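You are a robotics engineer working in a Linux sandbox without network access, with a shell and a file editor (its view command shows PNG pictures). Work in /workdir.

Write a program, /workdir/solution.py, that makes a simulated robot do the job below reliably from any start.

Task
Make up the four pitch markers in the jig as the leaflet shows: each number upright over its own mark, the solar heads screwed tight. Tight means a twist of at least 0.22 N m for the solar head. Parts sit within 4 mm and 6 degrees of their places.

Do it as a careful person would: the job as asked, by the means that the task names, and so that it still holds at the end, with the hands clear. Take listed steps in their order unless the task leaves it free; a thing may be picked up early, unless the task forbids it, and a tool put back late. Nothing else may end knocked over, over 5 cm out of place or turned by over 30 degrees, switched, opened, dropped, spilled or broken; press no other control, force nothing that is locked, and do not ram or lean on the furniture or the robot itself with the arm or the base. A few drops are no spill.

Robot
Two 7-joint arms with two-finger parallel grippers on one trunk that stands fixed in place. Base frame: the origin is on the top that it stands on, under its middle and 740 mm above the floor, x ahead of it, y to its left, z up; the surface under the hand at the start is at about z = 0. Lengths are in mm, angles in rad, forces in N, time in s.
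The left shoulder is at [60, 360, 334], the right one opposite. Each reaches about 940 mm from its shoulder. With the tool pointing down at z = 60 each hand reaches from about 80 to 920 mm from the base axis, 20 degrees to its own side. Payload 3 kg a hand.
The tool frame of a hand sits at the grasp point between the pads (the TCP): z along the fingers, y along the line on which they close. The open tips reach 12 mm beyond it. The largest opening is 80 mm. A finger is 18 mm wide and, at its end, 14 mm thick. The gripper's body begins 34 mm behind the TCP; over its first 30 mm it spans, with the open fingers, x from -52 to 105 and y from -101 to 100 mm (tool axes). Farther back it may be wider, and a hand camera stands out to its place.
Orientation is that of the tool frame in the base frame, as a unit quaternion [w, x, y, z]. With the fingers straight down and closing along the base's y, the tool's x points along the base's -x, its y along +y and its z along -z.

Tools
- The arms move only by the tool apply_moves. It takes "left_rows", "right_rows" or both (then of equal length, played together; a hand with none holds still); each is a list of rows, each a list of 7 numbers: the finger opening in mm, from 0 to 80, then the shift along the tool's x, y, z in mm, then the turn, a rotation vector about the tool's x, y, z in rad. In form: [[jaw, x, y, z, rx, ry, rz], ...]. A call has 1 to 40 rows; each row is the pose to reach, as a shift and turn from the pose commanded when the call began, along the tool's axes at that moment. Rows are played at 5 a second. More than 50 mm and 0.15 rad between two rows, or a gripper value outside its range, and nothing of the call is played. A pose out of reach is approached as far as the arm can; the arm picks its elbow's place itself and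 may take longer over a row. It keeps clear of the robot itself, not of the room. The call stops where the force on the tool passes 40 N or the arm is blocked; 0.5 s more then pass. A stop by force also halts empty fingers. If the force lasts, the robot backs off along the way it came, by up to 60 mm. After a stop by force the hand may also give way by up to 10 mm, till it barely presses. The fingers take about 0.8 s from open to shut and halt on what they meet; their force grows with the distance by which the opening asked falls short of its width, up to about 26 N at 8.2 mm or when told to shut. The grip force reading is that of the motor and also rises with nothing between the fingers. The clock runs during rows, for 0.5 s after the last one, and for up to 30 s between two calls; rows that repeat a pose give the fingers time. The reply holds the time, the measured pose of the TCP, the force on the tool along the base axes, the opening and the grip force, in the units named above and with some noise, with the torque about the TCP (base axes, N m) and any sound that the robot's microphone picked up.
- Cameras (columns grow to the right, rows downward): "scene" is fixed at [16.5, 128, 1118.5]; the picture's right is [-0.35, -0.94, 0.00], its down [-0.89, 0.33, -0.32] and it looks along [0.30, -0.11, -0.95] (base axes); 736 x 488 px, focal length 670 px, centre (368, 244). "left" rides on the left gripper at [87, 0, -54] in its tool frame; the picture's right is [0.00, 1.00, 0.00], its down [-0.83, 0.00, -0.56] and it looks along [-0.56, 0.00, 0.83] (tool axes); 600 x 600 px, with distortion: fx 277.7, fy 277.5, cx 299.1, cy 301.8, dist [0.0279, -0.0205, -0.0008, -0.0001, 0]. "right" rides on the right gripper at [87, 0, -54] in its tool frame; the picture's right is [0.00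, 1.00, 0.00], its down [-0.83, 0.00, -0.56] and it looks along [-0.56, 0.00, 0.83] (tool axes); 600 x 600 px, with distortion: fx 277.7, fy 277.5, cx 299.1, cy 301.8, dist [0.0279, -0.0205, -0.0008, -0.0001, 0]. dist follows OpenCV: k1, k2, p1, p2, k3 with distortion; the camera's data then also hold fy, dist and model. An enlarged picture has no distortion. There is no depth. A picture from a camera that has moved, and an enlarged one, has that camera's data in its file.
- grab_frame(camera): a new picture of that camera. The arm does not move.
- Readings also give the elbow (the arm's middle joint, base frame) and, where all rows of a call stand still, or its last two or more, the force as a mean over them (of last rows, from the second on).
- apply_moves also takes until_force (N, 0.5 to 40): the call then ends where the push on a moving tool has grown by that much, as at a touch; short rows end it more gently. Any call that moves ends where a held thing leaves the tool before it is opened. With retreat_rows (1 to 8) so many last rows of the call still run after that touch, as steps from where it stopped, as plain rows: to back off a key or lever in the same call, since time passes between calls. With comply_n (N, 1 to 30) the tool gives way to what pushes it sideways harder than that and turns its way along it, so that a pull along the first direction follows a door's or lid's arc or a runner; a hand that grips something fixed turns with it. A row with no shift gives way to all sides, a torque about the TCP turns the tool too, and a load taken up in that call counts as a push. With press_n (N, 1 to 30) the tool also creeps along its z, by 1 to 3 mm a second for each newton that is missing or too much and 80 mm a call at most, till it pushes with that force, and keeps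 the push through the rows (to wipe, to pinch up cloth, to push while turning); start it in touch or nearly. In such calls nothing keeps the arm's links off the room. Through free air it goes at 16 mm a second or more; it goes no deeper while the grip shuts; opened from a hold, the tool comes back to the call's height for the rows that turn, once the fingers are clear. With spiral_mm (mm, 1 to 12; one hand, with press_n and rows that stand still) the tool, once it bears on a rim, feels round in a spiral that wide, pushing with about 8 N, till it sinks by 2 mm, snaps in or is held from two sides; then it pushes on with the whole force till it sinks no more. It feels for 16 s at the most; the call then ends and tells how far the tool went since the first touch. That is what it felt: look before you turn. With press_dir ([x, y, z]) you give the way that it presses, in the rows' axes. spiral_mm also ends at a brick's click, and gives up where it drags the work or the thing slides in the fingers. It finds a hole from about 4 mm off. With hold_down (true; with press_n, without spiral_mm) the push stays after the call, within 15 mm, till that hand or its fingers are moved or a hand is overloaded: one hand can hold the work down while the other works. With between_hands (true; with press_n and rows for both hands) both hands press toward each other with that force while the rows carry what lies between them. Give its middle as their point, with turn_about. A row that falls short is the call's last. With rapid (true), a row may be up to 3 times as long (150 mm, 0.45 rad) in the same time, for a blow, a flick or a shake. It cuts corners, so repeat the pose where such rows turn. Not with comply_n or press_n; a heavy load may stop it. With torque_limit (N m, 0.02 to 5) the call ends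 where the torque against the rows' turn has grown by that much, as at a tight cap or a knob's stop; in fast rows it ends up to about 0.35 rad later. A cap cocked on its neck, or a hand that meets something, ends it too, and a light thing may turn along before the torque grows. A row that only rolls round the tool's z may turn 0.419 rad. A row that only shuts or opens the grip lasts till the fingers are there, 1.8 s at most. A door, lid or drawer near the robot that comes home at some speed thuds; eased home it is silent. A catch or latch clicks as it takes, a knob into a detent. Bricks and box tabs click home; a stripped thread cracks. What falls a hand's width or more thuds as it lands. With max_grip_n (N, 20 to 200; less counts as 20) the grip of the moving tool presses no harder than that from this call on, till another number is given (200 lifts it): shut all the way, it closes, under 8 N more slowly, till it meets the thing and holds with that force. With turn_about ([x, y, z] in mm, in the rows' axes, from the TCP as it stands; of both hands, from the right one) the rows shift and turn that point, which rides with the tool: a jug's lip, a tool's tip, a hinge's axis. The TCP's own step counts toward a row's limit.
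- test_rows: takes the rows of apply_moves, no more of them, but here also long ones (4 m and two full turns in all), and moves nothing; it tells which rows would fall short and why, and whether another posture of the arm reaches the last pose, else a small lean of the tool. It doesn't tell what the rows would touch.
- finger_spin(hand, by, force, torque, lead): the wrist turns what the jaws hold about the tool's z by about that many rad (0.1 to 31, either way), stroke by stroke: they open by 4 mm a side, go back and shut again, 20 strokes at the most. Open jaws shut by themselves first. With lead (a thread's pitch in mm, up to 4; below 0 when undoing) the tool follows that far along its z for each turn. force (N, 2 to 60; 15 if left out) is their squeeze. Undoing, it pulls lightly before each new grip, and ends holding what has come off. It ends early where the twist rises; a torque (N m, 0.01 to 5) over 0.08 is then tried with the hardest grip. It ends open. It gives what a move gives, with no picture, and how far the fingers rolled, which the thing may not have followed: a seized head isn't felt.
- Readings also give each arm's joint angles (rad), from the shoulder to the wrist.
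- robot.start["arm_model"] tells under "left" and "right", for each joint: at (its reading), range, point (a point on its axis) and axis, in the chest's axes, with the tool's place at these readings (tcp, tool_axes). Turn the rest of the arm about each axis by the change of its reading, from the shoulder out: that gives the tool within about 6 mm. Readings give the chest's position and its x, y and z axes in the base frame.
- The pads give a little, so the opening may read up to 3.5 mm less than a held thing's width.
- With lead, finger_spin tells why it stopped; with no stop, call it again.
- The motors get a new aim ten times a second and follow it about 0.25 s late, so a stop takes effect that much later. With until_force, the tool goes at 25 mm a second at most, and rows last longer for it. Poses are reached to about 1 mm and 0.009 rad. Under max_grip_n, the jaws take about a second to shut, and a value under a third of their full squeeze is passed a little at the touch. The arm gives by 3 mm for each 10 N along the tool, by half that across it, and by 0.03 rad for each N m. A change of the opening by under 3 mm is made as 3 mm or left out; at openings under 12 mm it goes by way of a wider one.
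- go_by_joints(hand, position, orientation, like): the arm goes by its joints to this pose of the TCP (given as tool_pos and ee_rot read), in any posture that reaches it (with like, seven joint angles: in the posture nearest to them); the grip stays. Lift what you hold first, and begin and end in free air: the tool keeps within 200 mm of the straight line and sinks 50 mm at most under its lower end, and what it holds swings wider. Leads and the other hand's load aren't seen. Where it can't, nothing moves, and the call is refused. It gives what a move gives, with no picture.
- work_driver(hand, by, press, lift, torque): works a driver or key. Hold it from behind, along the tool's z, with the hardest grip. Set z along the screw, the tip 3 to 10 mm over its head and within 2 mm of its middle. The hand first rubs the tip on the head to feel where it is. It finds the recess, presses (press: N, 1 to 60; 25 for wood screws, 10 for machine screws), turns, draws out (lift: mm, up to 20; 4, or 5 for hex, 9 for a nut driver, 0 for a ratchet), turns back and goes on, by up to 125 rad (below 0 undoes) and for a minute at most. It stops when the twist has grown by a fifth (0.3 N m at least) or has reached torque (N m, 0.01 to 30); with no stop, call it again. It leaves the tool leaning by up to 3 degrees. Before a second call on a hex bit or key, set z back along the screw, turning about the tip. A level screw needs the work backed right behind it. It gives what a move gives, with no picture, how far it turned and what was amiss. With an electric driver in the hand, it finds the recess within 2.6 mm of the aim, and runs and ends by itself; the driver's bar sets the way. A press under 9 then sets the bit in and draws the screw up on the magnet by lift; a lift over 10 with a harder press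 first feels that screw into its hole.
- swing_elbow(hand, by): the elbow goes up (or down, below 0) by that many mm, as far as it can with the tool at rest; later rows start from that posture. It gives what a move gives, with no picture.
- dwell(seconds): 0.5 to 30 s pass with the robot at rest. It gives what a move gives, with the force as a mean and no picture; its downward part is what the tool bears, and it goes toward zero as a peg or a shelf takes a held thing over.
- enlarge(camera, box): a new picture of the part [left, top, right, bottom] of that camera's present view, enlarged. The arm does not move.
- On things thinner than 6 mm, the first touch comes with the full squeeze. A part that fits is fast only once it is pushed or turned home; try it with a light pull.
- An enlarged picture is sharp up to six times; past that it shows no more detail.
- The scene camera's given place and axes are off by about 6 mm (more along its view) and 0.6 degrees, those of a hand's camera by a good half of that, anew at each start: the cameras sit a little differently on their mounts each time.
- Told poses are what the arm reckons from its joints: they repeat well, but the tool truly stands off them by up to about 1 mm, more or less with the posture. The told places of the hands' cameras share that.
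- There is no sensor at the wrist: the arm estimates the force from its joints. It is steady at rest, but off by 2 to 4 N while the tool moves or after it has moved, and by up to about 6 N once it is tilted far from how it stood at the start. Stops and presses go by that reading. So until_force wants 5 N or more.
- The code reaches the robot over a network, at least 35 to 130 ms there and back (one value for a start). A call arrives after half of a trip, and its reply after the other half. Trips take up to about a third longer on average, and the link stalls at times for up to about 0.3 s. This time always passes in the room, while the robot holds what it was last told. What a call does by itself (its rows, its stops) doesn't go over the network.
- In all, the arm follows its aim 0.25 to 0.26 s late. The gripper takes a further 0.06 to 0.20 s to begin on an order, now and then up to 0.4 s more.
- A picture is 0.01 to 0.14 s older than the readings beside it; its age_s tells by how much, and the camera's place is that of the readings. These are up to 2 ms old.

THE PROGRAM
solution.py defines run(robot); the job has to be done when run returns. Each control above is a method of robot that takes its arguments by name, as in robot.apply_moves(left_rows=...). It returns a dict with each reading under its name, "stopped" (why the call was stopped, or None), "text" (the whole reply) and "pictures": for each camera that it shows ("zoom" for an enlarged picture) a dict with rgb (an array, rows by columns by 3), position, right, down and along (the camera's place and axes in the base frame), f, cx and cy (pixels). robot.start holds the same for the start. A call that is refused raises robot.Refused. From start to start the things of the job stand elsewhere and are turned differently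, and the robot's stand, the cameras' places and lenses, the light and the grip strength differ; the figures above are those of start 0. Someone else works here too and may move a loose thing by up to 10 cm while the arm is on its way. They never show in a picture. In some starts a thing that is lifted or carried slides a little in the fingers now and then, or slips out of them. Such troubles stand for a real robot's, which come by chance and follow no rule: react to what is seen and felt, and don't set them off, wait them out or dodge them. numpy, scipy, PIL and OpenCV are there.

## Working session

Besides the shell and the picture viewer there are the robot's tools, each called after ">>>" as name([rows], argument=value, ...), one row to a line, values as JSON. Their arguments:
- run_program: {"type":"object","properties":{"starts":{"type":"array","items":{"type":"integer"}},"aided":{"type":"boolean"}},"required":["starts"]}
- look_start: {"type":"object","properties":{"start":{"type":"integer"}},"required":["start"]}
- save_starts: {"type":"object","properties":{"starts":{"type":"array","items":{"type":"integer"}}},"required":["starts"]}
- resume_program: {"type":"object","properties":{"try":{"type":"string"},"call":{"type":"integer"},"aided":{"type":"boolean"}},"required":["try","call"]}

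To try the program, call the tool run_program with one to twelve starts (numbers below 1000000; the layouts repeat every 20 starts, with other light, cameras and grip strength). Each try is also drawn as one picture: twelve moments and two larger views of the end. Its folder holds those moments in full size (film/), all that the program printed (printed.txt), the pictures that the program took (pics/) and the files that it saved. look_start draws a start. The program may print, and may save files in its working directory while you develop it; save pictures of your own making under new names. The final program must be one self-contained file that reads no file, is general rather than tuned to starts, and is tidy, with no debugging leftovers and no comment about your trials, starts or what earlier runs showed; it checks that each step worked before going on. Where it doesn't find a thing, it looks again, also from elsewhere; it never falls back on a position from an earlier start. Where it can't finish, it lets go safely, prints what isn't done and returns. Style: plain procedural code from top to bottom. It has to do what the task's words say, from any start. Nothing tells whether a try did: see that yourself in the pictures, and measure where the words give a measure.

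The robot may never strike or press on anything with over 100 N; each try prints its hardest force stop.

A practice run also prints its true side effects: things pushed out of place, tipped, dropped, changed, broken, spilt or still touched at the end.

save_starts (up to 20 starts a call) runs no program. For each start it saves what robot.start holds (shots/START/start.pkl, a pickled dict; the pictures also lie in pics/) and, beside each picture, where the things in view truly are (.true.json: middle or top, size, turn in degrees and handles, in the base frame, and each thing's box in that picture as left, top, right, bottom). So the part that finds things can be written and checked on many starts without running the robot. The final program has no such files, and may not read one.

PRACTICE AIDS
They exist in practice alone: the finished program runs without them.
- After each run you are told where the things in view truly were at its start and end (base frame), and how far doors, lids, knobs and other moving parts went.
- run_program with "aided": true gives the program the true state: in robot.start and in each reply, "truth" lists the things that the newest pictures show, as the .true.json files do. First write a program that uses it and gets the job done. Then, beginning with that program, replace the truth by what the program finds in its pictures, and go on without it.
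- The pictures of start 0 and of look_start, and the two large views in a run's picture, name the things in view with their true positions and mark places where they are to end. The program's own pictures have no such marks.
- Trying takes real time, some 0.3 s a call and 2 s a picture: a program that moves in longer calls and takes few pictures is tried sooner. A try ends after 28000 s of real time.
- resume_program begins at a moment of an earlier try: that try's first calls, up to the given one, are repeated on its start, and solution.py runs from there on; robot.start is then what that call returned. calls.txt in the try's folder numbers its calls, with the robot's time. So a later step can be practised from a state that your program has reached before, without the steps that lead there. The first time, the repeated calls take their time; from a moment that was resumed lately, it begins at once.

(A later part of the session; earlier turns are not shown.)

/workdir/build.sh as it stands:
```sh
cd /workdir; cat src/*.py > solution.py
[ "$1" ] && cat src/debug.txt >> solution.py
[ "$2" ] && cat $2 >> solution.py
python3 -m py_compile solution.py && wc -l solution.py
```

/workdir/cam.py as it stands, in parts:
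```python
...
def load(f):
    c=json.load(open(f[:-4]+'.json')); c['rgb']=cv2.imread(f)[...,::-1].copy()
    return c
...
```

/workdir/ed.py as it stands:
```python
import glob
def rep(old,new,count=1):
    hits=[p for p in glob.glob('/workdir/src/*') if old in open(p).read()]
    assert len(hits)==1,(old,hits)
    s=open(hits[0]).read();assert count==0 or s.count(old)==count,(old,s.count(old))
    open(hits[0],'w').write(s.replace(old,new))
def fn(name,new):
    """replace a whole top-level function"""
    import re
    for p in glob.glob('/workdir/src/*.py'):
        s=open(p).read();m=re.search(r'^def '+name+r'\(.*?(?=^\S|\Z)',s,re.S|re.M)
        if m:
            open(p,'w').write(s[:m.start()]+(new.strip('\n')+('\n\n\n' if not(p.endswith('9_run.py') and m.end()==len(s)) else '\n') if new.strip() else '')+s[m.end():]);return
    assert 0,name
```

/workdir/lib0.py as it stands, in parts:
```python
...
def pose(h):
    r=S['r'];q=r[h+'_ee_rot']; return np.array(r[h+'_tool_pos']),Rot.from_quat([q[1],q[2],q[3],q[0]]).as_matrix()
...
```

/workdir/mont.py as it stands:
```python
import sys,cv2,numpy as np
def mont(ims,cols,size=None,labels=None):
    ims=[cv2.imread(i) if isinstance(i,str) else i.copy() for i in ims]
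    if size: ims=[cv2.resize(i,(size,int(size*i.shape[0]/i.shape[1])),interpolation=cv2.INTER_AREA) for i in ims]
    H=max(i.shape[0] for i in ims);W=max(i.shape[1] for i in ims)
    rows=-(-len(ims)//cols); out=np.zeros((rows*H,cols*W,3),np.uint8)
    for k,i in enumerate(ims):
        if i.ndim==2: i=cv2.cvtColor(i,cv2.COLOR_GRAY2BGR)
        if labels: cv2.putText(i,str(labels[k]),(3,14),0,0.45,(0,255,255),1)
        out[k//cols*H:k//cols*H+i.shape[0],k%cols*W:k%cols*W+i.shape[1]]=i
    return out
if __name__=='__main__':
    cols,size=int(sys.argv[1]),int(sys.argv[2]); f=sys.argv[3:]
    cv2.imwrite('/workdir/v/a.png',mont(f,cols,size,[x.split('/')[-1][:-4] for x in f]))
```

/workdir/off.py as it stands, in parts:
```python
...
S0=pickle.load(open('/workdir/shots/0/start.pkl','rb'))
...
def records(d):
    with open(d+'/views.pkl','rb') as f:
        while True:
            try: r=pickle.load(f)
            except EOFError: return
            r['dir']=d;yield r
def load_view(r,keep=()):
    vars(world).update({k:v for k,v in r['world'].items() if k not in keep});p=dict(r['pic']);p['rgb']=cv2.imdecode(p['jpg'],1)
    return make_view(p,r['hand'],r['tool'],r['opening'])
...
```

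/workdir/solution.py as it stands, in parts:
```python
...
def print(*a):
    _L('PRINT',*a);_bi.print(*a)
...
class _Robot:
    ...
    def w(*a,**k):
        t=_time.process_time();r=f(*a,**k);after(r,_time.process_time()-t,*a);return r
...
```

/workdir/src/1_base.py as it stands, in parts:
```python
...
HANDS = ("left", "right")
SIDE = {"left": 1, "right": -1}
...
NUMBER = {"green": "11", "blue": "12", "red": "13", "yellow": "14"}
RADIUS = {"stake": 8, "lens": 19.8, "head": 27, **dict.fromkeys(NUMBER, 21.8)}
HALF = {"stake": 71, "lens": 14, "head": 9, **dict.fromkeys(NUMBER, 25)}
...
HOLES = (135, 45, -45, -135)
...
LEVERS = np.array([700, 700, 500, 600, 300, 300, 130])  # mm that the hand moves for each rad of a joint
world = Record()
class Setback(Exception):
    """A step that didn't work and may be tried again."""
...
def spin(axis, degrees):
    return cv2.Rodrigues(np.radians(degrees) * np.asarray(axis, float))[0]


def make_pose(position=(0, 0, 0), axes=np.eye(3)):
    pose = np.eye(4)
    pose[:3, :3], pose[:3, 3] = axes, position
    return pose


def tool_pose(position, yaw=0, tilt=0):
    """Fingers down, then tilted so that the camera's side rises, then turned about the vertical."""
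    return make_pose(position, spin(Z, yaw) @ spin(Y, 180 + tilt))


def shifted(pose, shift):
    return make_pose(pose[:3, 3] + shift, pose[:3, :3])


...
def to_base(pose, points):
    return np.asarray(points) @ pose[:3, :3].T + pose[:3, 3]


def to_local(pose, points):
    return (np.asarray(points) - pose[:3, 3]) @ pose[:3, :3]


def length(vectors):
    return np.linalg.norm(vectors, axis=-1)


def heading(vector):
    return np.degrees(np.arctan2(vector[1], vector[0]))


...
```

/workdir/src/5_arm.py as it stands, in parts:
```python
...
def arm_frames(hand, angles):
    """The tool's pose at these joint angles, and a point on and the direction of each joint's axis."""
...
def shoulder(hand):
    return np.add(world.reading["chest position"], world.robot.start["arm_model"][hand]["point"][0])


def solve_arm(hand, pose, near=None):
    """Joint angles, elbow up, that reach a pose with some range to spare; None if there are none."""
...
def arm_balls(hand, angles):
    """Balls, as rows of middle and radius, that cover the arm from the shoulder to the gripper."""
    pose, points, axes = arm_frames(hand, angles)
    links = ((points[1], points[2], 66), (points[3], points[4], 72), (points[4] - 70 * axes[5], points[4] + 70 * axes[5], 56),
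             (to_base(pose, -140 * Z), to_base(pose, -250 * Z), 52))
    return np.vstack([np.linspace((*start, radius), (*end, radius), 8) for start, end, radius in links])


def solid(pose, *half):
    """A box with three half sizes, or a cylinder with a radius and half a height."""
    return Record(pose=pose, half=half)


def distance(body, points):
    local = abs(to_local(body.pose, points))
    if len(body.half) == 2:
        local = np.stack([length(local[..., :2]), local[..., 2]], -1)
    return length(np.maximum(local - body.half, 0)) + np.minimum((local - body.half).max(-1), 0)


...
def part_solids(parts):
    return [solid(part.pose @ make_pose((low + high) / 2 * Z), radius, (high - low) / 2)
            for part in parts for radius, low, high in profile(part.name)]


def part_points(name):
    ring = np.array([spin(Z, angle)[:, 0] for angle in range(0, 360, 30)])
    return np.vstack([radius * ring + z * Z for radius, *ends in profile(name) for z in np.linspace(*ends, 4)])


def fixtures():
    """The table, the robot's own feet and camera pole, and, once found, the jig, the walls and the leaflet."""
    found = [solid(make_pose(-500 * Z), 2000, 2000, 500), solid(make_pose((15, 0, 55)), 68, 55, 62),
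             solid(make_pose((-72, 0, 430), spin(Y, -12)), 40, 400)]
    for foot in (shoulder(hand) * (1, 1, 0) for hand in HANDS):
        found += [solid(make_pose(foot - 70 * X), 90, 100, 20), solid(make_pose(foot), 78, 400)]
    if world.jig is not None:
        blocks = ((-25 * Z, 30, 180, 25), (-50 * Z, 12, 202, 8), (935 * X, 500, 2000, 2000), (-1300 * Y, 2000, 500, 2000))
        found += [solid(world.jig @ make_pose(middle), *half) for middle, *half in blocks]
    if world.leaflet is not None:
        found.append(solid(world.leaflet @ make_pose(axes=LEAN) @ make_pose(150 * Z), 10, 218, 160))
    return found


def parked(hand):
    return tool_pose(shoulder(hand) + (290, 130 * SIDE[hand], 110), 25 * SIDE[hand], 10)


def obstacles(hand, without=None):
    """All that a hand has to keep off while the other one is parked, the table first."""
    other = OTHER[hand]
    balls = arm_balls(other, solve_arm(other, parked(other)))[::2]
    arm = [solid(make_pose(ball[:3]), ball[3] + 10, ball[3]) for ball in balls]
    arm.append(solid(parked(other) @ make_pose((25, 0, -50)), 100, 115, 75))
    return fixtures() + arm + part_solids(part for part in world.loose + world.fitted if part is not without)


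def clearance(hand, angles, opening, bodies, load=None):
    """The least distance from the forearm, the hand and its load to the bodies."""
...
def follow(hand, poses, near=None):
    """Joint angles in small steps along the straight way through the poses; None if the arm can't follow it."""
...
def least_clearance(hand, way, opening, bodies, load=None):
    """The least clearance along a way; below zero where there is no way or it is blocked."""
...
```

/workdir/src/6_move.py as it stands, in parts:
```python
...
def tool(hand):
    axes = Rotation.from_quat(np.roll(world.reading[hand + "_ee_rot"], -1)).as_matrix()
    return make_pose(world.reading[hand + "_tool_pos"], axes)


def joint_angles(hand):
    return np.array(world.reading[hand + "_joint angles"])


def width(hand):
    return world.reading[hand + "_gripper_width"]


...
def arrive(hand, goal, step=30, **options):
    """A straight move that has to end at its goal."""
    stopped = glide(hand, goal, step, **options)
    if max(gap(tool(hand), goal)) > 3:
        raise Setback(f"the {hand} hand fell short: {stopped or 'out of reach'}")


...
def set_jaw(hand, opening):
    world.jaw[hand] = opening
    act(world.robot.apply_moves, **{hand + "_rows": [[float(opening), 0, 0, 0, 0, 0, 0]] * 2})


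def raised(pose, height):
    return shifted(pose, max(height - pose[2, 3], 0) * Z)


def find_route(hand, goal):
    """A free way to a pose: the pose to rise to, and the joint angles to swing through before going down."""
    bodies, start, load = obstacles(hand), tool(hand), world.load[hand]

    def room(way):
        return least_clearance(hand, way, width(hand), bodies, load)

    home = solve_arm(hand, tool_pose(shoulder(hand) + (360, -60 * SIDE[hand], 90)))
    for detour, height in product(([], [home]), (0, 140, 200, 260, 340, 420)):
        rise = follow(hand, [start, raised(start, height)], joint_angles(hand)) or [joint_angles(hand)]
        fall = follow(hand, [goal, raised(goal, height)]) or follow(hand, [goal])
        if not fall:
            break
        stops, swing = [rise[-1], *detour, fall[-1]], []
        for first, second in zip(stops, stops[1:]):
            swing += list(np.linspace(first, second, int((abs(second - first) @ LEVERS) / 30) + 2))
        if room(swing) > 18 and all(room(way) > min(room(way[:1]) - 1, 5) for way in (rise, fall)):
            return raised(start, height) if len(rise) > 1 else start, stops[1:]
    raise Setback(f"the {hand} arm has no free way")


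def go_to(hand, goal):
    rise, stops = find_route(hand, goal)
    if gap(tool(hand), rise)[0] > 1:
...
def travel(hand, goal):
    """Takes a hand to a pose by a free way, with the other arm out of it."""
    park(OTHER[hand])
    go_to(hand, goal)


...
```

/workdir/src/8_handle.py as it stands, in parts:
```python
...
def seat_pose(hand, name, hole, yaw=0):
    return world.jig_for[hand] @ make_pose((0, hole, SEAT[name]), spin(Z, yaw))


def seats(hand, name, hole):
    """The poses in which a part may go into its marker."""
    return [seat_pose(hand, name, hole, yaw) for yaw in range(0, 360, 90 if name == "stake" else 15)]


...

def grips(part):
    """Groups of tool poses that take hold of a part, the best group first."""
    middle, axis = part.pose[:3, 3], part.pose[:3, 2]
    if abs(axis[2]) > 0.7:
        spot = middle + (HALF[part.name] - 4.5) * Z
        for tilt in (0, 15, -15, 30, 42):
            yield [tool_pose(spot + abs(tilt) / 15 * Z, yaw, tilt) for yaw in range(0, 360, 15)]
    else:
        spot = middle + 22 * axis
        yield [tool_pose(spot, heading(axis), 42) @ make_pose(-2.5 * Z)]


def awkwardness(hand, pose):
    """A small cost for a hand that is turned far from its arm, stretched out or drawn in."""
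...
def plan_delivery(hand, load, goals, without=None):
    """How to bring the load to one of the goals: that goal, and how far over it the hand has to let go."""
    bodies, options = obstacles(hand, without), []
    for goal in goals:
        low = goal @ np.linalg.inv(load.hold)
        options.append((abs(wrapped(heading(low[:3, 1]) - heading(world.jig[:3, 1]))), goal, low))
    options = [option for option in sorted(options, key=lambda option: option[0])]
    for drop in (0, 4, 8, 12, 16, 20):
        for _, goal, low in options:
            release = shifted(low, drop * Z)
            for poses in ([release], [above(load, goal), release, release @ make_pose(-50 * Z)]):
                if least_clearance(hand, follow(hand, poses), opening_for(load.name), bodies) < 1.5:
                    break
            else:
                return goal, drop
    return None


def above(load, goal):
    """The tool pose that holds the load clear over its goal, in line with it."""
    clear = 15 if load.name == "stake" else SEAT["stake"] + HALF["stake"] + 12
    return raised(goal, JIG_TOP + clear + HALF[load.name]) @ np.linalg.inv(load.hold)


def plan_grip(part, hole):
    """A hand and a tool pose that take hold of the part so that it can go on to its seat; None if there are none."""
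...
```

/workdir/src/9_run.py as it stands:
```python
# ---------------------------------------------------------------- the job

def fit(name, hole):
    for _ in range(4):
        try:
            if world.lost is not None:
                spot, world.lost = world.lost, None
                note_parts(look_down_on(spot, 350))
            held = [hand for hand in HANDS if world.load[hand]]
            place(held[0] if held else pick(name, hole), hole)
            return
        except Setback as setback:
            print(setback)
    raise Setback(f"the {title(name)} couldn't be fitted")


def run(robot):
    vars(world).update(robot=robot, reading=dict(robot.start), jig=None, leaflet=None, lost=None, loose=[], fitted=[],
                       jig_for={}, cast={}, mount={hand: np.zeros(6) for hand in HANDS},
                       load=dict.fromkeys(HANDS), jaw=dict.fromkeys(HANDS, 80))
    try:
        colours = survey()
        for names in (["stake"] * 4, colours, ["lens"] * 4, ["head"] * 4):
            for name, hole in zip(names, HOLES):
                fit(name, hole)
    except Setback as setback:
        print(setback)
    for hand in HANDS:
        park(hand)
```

```bash
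cd /workdir && python3 - <<'EOF'
from ed import *
rep('''solid(make_pose((15, 0, 55)), 68, 55, 62),
             solid(make_pose((-72, 0, 430), spin(Y, -12)), 40, 400)]
    for foot in (shoulder(hand) * (1, 1, 0) for hand in HANDS):
        found += [solid(make_pose(foot - 70 * X), 90, 100, 20), solid(make_pose(foot), 78, 400)]
''','''solid(make_pose((20, 0, 55)), 58, 30, 60),
             solid(make_pose(), 56, 20), solid(make_pose((-72, 0, 430), spin(Y, -12)), 40, 400)]
    found += [solid(make_pose(shoulder(hand) * (1, 1, 0)), 103, 400) for hand in HANDS]
''')
rep('''    arm.append(solid(parked(other) @ make_pose((25, 0, -50)), 100, 115, 75))
''','''    arm += [solid(parked(other) @ make_pose((25, 0, -50)), 100, 115, 75),
            solid(make_pose(shoulder(other), parked(other)[:3, :3] @ spin(X, 90)), 80, 135)]
''')
EOF
cat > t7.py <<'EOF'
from off import *
def why(hand,pose,opening,bodies,load=None):
    q=solve_arm(hand,pose)
    if q is None: return 'noIK'
    return [(i,round(c,1),b.half) for i,b in enumerate(bodies) if (c:=clearance(hand,q,opening,[b],load))<8]
def st(d,n): vars(world).update(pickle.load(open(f'runs/{d}/state{n}.pkl','rb')))
if __name__=='__main__':
    st('012_start1',113);p=[p for p in world.loose if p.name=='stake'][0];g=next(grips(p))[0]
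    print(world.leaflet[:3,3],heading(world.leaflet[:3,0]),why('left',g,30,obstacles('left',p)),why('left',shifted(g,70*Z),30,obstacles('left',p)))
    q=solve_arm('left',g);B=arm_balls('left',q);print((distance(fixtures()[-1],B[:,:3])-B[:,3]).round(),to_local(fixtures()[-1].pose,B[-8:,:3]).round())
EOF
python3 t7.py; grep "GRIP" runs/012_start0/log.txt | tail -1;grep "GRIP" runs/012_start3/log.txt | tail -1; python3 mont.py 2 600 runs/012_start1/pics/000_scene.png $(ls runs/012_start1/pics/*left.png | sed -n 2p)
```

```text
[588. -44.   0.] -1.0 [(10, np.float64(-5.4), (10, 218, 160))] []
[577. 568. 558. 549. 539. 530. 521. 513. 426. 374. 322. 271. 220. 170.
 121.  75.  56.  63.  73.  85.  98. 113. 128. 144.  37.  39.  41.  43.
  46.  48.  51.  54.] [[-53. 296. -26.]
 [-49. 300. -12.]
 [-46. 304.   3.]
 [-42. 308.  18.]
 [-39. 311.  33.]
 [-35. 315.  48.]
 [-32. 319.  63.]
 [-28. 323.  78.]]
[107 196s] GRIP stake [436.84, 300.86, 28.0] [0.8, 0.6, -0.0] ('left', 37, 0.67) 0.07
[298 524s] GRIP head [464.98, 58.55, 9.0] [0.0, 0.0, 1.0] ('right', -210, -0.0) 0.46
```

View /workdir/v/a.png

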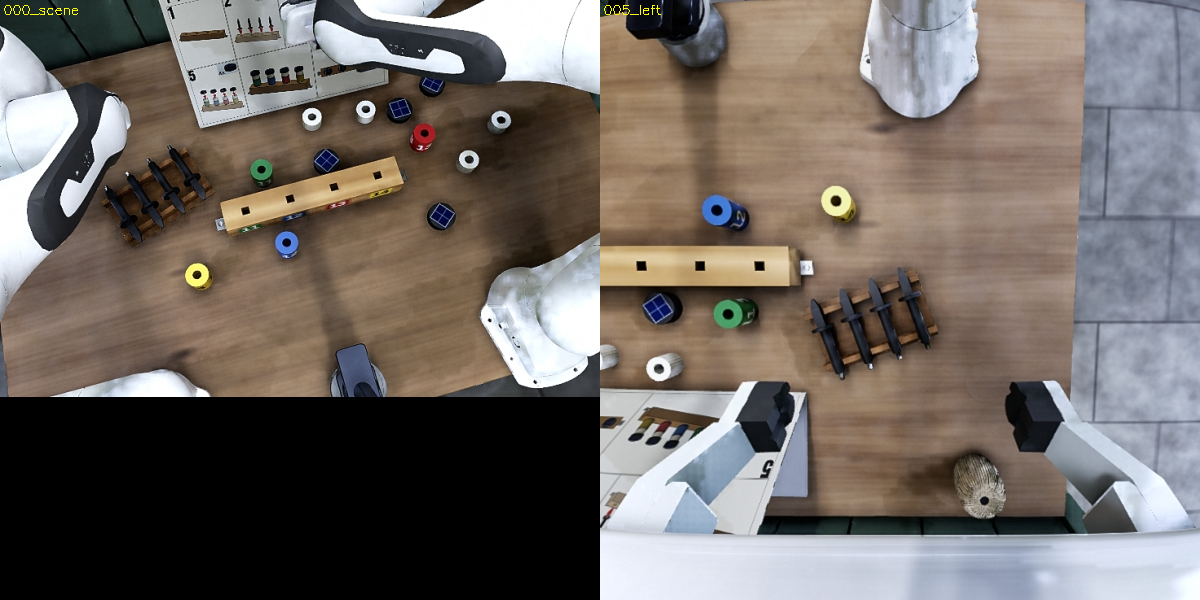

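```bash
cd /workdir && cat > t8.py <<'EOF'
from t7 import *
def put(hand,pose,w):
    q=solve_arm(hand,pose);world.reading.update({hand+'_joint angles':q,hand+'_tool_pos':pose[:3,3],hand+'_ee_rot':np.roll(Rotation.from_matrix(pose[:3,:3]).as_quat(),1),hand+'_gripper_width':w})
for d,name,xy,hole in (('012_start0','stake',(437,301),-135),('012_start3','head',(465,58),135)):
    n=max(int(re.search(r'state(\d+)',f)[1]) for f in glob.glob(f'runs/{d}/state*'));st(d,n)
    p=min([p for p in world.loose if p.name==name],key=lambda p:length(p.pose[:2,3]-xy))
    hand,g=plan_grip(p,hole);world.loose=[x for x in world.loose if x is not p];ld=Record(name=name,hold=np.linalg.inv(g)@p.pose);world.load[hand]=ld
    put(hand,shifted(g,70*Z),2*RADIUS[name]);goal,drop=plan_delivery(hand,ld,seats(hand,name,hole));G=above(ld,goal);B=obstacles(hand)
    print(hand,heading(g[:3,1])-90,heading(G[:3,1])-90,drop,solve_arm(hand,g).round(2),solve_arm(hand,G).round(2))
    for h in (140,200,260,340,420):
        a=follow(hand,[tool(hand),raised(tool(hand),h)]);b=follow(hand,[G,raised(G,h)])
        R=lambda w:round(least_clearance(hand,w,2*RADIUS[name],B,ld),1)
        print(h,a and R(a),b and R(b),a and b and R(list(np.linspace(a[-1],b[-1],20))))
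EOF
python3 t8.py
```

```text
left 36.7990403327141 -269.92693463874053 0 [-0.04  0.51  0.    2.26  0.45  1.06  0.24] [ 1.14  0.9   0.    1.16 -0.33  1.86 -3.53]
140 40 15.1 13.2
200 40 12.6 12.6
260 40 -9.1 -22.9
340 40 None None
420 40 None None
right -210.0 -0.1577753170854379 0 [ 0.8   0.65  0.    2.05 -0.    0.43 -1.82] [1.13 0.79 0.   1.3  0.   1.05 1.14]
140 25.2 2.9 2.9
200 25.2 2.4 2.4
260 25.2 2.4 2.5
340 25.2 -4.8 -0.3
420 25.2 None None
```

```bash
cd /workdir && python3 - <<'EOF'
from ed import *
fn('parked','''
def parked(hand):
    return tool_pose(shoulder(hand) + (300, 110 * SIDE[hand], 420), 20 * SIDE[hand], -55)
''')
fn('find_route','''
def find_route(hand, goal):
    """A free way to a pose: the pose to rise to, and the joint angles to swing through before going down."""
    bodies, start, load = obstacles(hand), tool(hand), world.load[hand]

    def room(way):
        return least_clearance(hand, way, width(hand), bodies, load)

    home = solve_arm(hand, tool_pose(shoulder(hand) + (360, -60 * SIDE[hand], 90)))
    best = (3, None)
    for detour, height in product(([], [home]), (0, 140, 200, 260, 340, 420)):
        rise = follow(hand, [start, raised(start, height)], joint_angles(hand)) or [joint_angles(hand)]
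        fall = follow(hand, [goal, raised(goal, height)]) or follow(hand, [goal])
        if fall and best[0] < 18 and all(room(way) > min(room(way[:1]) - 1, 4) for way in (rise, fall)):
            stops, swing = [rise[-1], *detour, fall[-1]], []
            for first, second in zip(stops, stops[1:]):
                swing += list(np.linspace(first, second, int((abs(second - first) @ LEVERS) / 30) + 2))
            route = (raised(start, height) if len(rise) > 1 else start, stops[1:])
            best = max(best, (room(swing), route), key=lambda option: option[0])
    if not best[1]:
        raise Setback(f"the {hand} arm has no free way")
    return best[1]
''')
fn('grips','''
def grips(part):
    """Groups of tool poses that take hold of a part, the best group first."""
    middle, axis = part.pose[:3, 3], part.pose[:3, 2]
    if abs(axis[2]) > 0.7:
        spot = middle + (HALF[part.name] - 4.5) * Z
        for tilt in (0, 15, -15, 30, -30, 42):
            yield [tool_pose(spot + min(abs(tilt) / 7, 3) * Z, yaw, tilt) for yaw in range(0, 360, 15)]
    else:
        spot = middle + 22 * axis
        for turn, tilt in ((0, 42), (0, 30), (180, -30), (0, 15), (180, -15), (180, 0)):
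            yield [tool_pose(spot, heading(axis) + turn, tilt) @ make_pose(-2.5 * Z)]
''')
rep('''    options = [option for option in sorted(options, key=lambda option: option[0])]
''','''    options.sort(key=lambda option: option[0])
''')
EOF
cat > mock.py <<'EOF'
import off
from off import *
G=vars(off)
class Refused(Exception): pass
class Mock:
    Refused=Refused
    def __init__(s): s.start=S0;s.q={h:np.array(S0[h+'_joint angles']) for h in HANDS};s.w=dict.fromkeys(HANDS,80);s.n=0
    def rep(s,stop=None):
        s.n+=1;r={'stopped':stop}
        for h in HANDS:
            p=arm_frames(h,s.q[h])[0];r.update({h+'_joint angles':s.q[h],h+'_tool_pos':p[:3,3],h+'_ee_rot':np.roll(Rotation.from_matrix(p[:3,:3]).as_quat(),1),h+'_gripper_width':s.w[h]})
        return r
    def apply_moves(s,left_rows=None,right_rows=None,**k):
        h='left' if left_rows else 'right';p=arm_frames(h,s.q[h])[0]
        for r in left_rows or right_rows:
            q=solve_arm(h,p@make_pose(r[1:4],cv2.Rodrigues(np.array(r[4:],float))[0]),s.q[h])
            if q is not None: s.q[h]=q
        s.w[h]=r[0] or s.thick
        return s.rep()
    def go_by_joints(s,hand,position,orientation,like): s.q[hand]=np.array(like);return s.rep()
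    def dwell(s,seconds): return s.rep()
def layout(seed):
    g=np.random.default_rng(seed);j=np.array([g.choice([274,324,374,374]),g.choice([-220,-120,-70,-20,30,80,180]),50.])
    if j[0]<300: j[1]=np.clip(j[1],-120,120)
    world.jig=make_pose(j);world.leaflet=make_pose(j+(g.uniform(175,245),g.uniform(-100,100),-50),spin(Z,g.uniform(-5,5)));world.jig_for=dict.fromkeys(HANDS,world.jig)
    for i in range(99):
        a=spin(Z,g.uniform(-40,40));c=j+(g.uniform(-50,95),g.uniform(290,370),-22)
        P=[Record(name='stake',pose=make_pose(c+a[:,1]*k,a@spin(Y,90)),score=1) for k in(-75,-25,25,75)]
        if min(distance(b,to_base(p.pose,part_points('stake'))).min() for p in P for b in fixtures()[1:])>15: break
    for n in [*NUMBER]+['lens']*4+['head']*4:
        while True:
            p=np.array([g.uniform(40,730),j[1]+g.uniform(-520,400 if n in NUMBER else 50),HALF[n]])
            if length(p[:2]-j[:2])<520 and min(length(p[:2]-shoulder(h)[:2]) for h in HANDS)>150 and length(p[:2])>130 and min(distance(b,p) for b in fixtures()[1:]+part_solids(P))>RADIUS[n]+(25 if p[1]>j[1]+200 else 8) and not(to_local(world.leaflet,p)[0]>-35 and abs(to_local(world.leaflet,p)[1])<250): break
        P.append(Record(name=n,pose=make_pose(p),score=1))
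    return P
def trial(seed):
    R=Mock();vars(world).update(robot=R,reading=dict(S0),lost=None,fitted=[],load=dict.fromkeys(HANDS),jaw=dict.fromkeys(HANDS,80),failed=[])
    world.loose=layout(seed);out=[];t=time.time()
    for names in (['stake']*4,[*NUMBER],['lens']*4,['head']*4):
        for name,hole in zip(names,HOLES):
            R.thick=2*RADIUS[name]
            for part in [p for p in world.loose if p.name==name]:
                plan=plan_grip(part,hole)
                if plan: break
            try:
                if not plan: raise Setback('nogrip')
                hand,pose=plan;travel(hand,shifted(pose,70*Z));world.loose=[p for p in world.loose if p is not part]
                set_jaw(hand,0);ld=world.load[hand]=Record(name=name,hold=np.linalg.inv(pose)@part.pose)
                goal,drop=plan_delivery(hand,ld,seats(hand,name,hole));travel(hand,above(ld,goal));arrive(hand,shifted(goal@np.linalg.inv(ld.hold),drop*Z));world.load[hand]=None
                arrive(hand,tool(hand)@make_pose(-50*Z));set_jaw(hand,80)
                tl=round(np.degrees(np.arcsin(pose[2,0])))
                if tl!=(42 if name=='stake' else 0) or drop>(12 if name in NUMBER else 0): out.append(f'{name[:2]}{tl}/{drop}')
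            except Setback as e:
                out.append(f'**{name}{part.pose[:2,3].round().tolist()}>{hole} {e}{"+" if any(world.load.values()) else ""}**');world.loose=[p for p in world.loose if p is not part];world.load=dict.fromkeys(HANDS)
            world.fitted.append(Record(name=name,hole=hole,pose=seat_pose('left',name,hole)))
    return f"{seed} {world.jig[:2,3].tolist()} {world.leaflet[:2,3].round().tolist()} {time.time()-t:.0f}s "+' '.join(out)
if __name__=='__main__':
    from multiprocessing import Pool
    for r in Pool(2).imap(trial,range(int(sys.argv[1]),int(sys.argv[2]))): print(r,flush=True)
EOF
export OMP_NUM_THREADS=1; time python3 mock.py 0 20
```

```text
0 [374.0, 30.0] [568.0, -62.0] 33s bl42/0 ye15/8 le15/0 le-15/0 le15/0
1 [324.0, -20.0] [566.0, -91.0] 41s st15/0 **green[59.0, 153.0]>135 the right arm has no free way** re15/12 ye15/12 le-15/0 le42/0 he15/0 he42/0
2 [374.0, -120.0] [570.0, -57.0] 36s st30/0 st15/0 le42/0 le15/0 le30/0 he-15/0
3 [374.0, -220.0] [566.0, -160.0] 56s st15/16 gr15/12 re15/12 le15/0 he42/0 he15/0
4 [374.0, 180.0] [585.0, 275.0] 42s gr15/12 ye15/12
5 [374.0, 80.0] [606.0, 83.0] 41s st15/20 re-30/4 **yellow[84.0, 185.0]>-135 the right arm has no free way** le30/0 he30/0
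6 [324.0, -20.0] [523.0, -46.0] 36s gr15/12 le15/0
7 [374.0, 30.0] [612.0, 85.0] 30s bl-15/12 ye15/8 he15/0
8 [374.0, -70.0] [618.0, -106.0] 41s gr15/12 re42/0 le15/0 he30/0 he15/0
9 [324.0, 180.0] [519.0, 201.0] 114s st15/0 gr15/12 **blue[581.0, -50.0]>45 nogrip** le15/0 le15/0 le15/0 he15/0
10 [374.0, 180.0] [564.0, 246.0] 31s st15/0 **lens[709.0, -45.0]>45 the right arm has no free way**
11 [274.0, -120.0] [484.0, -100.0] 42s bl30/8 le15/0 le15/0 **lens[658.0, -395.0]>-135 nogrip** he42/0 he30/0
12 [374.0, -120.0] [615.0, -182.0] 35s st15/0 **green[119.0, 185.0]>135 the right arm has no free way** re-15/12 le30/0 he15/0 he15/0
13 [374.0, 180.0] [609.0, 242.0] 33s st30/0 ye15/12 le15/0
14 [274.0, 80.0] [474.0, 121.0] 48s gr15/12 le15/0 he15/12 he42/0
15 [374.0, 30.0] [606.0, -1.0] 36s le42/0 le15/0 he30/0
16 [374.0, -20.0] [579.0, -101.0] 34s le15/0 he15/0
17 [374.0, 80.0] [560.0, 92.0] 33s st15/16 **blue[51.0, -206.0]>45 nogrip** le30/0
18 [374.0, -70.0] [599.0, -114.0] 32s st42/8 he15/0
19 [374.0, -70.0] [614.0, -115.0] 38s st42/8 le15/0 le-30/0 he-15/0
real	7m1.683s
user	13m48.736s
sys	0m0.138s
```

```bash
cd /workdir
./build.sh debug
```

```text
1154 solution.py
```

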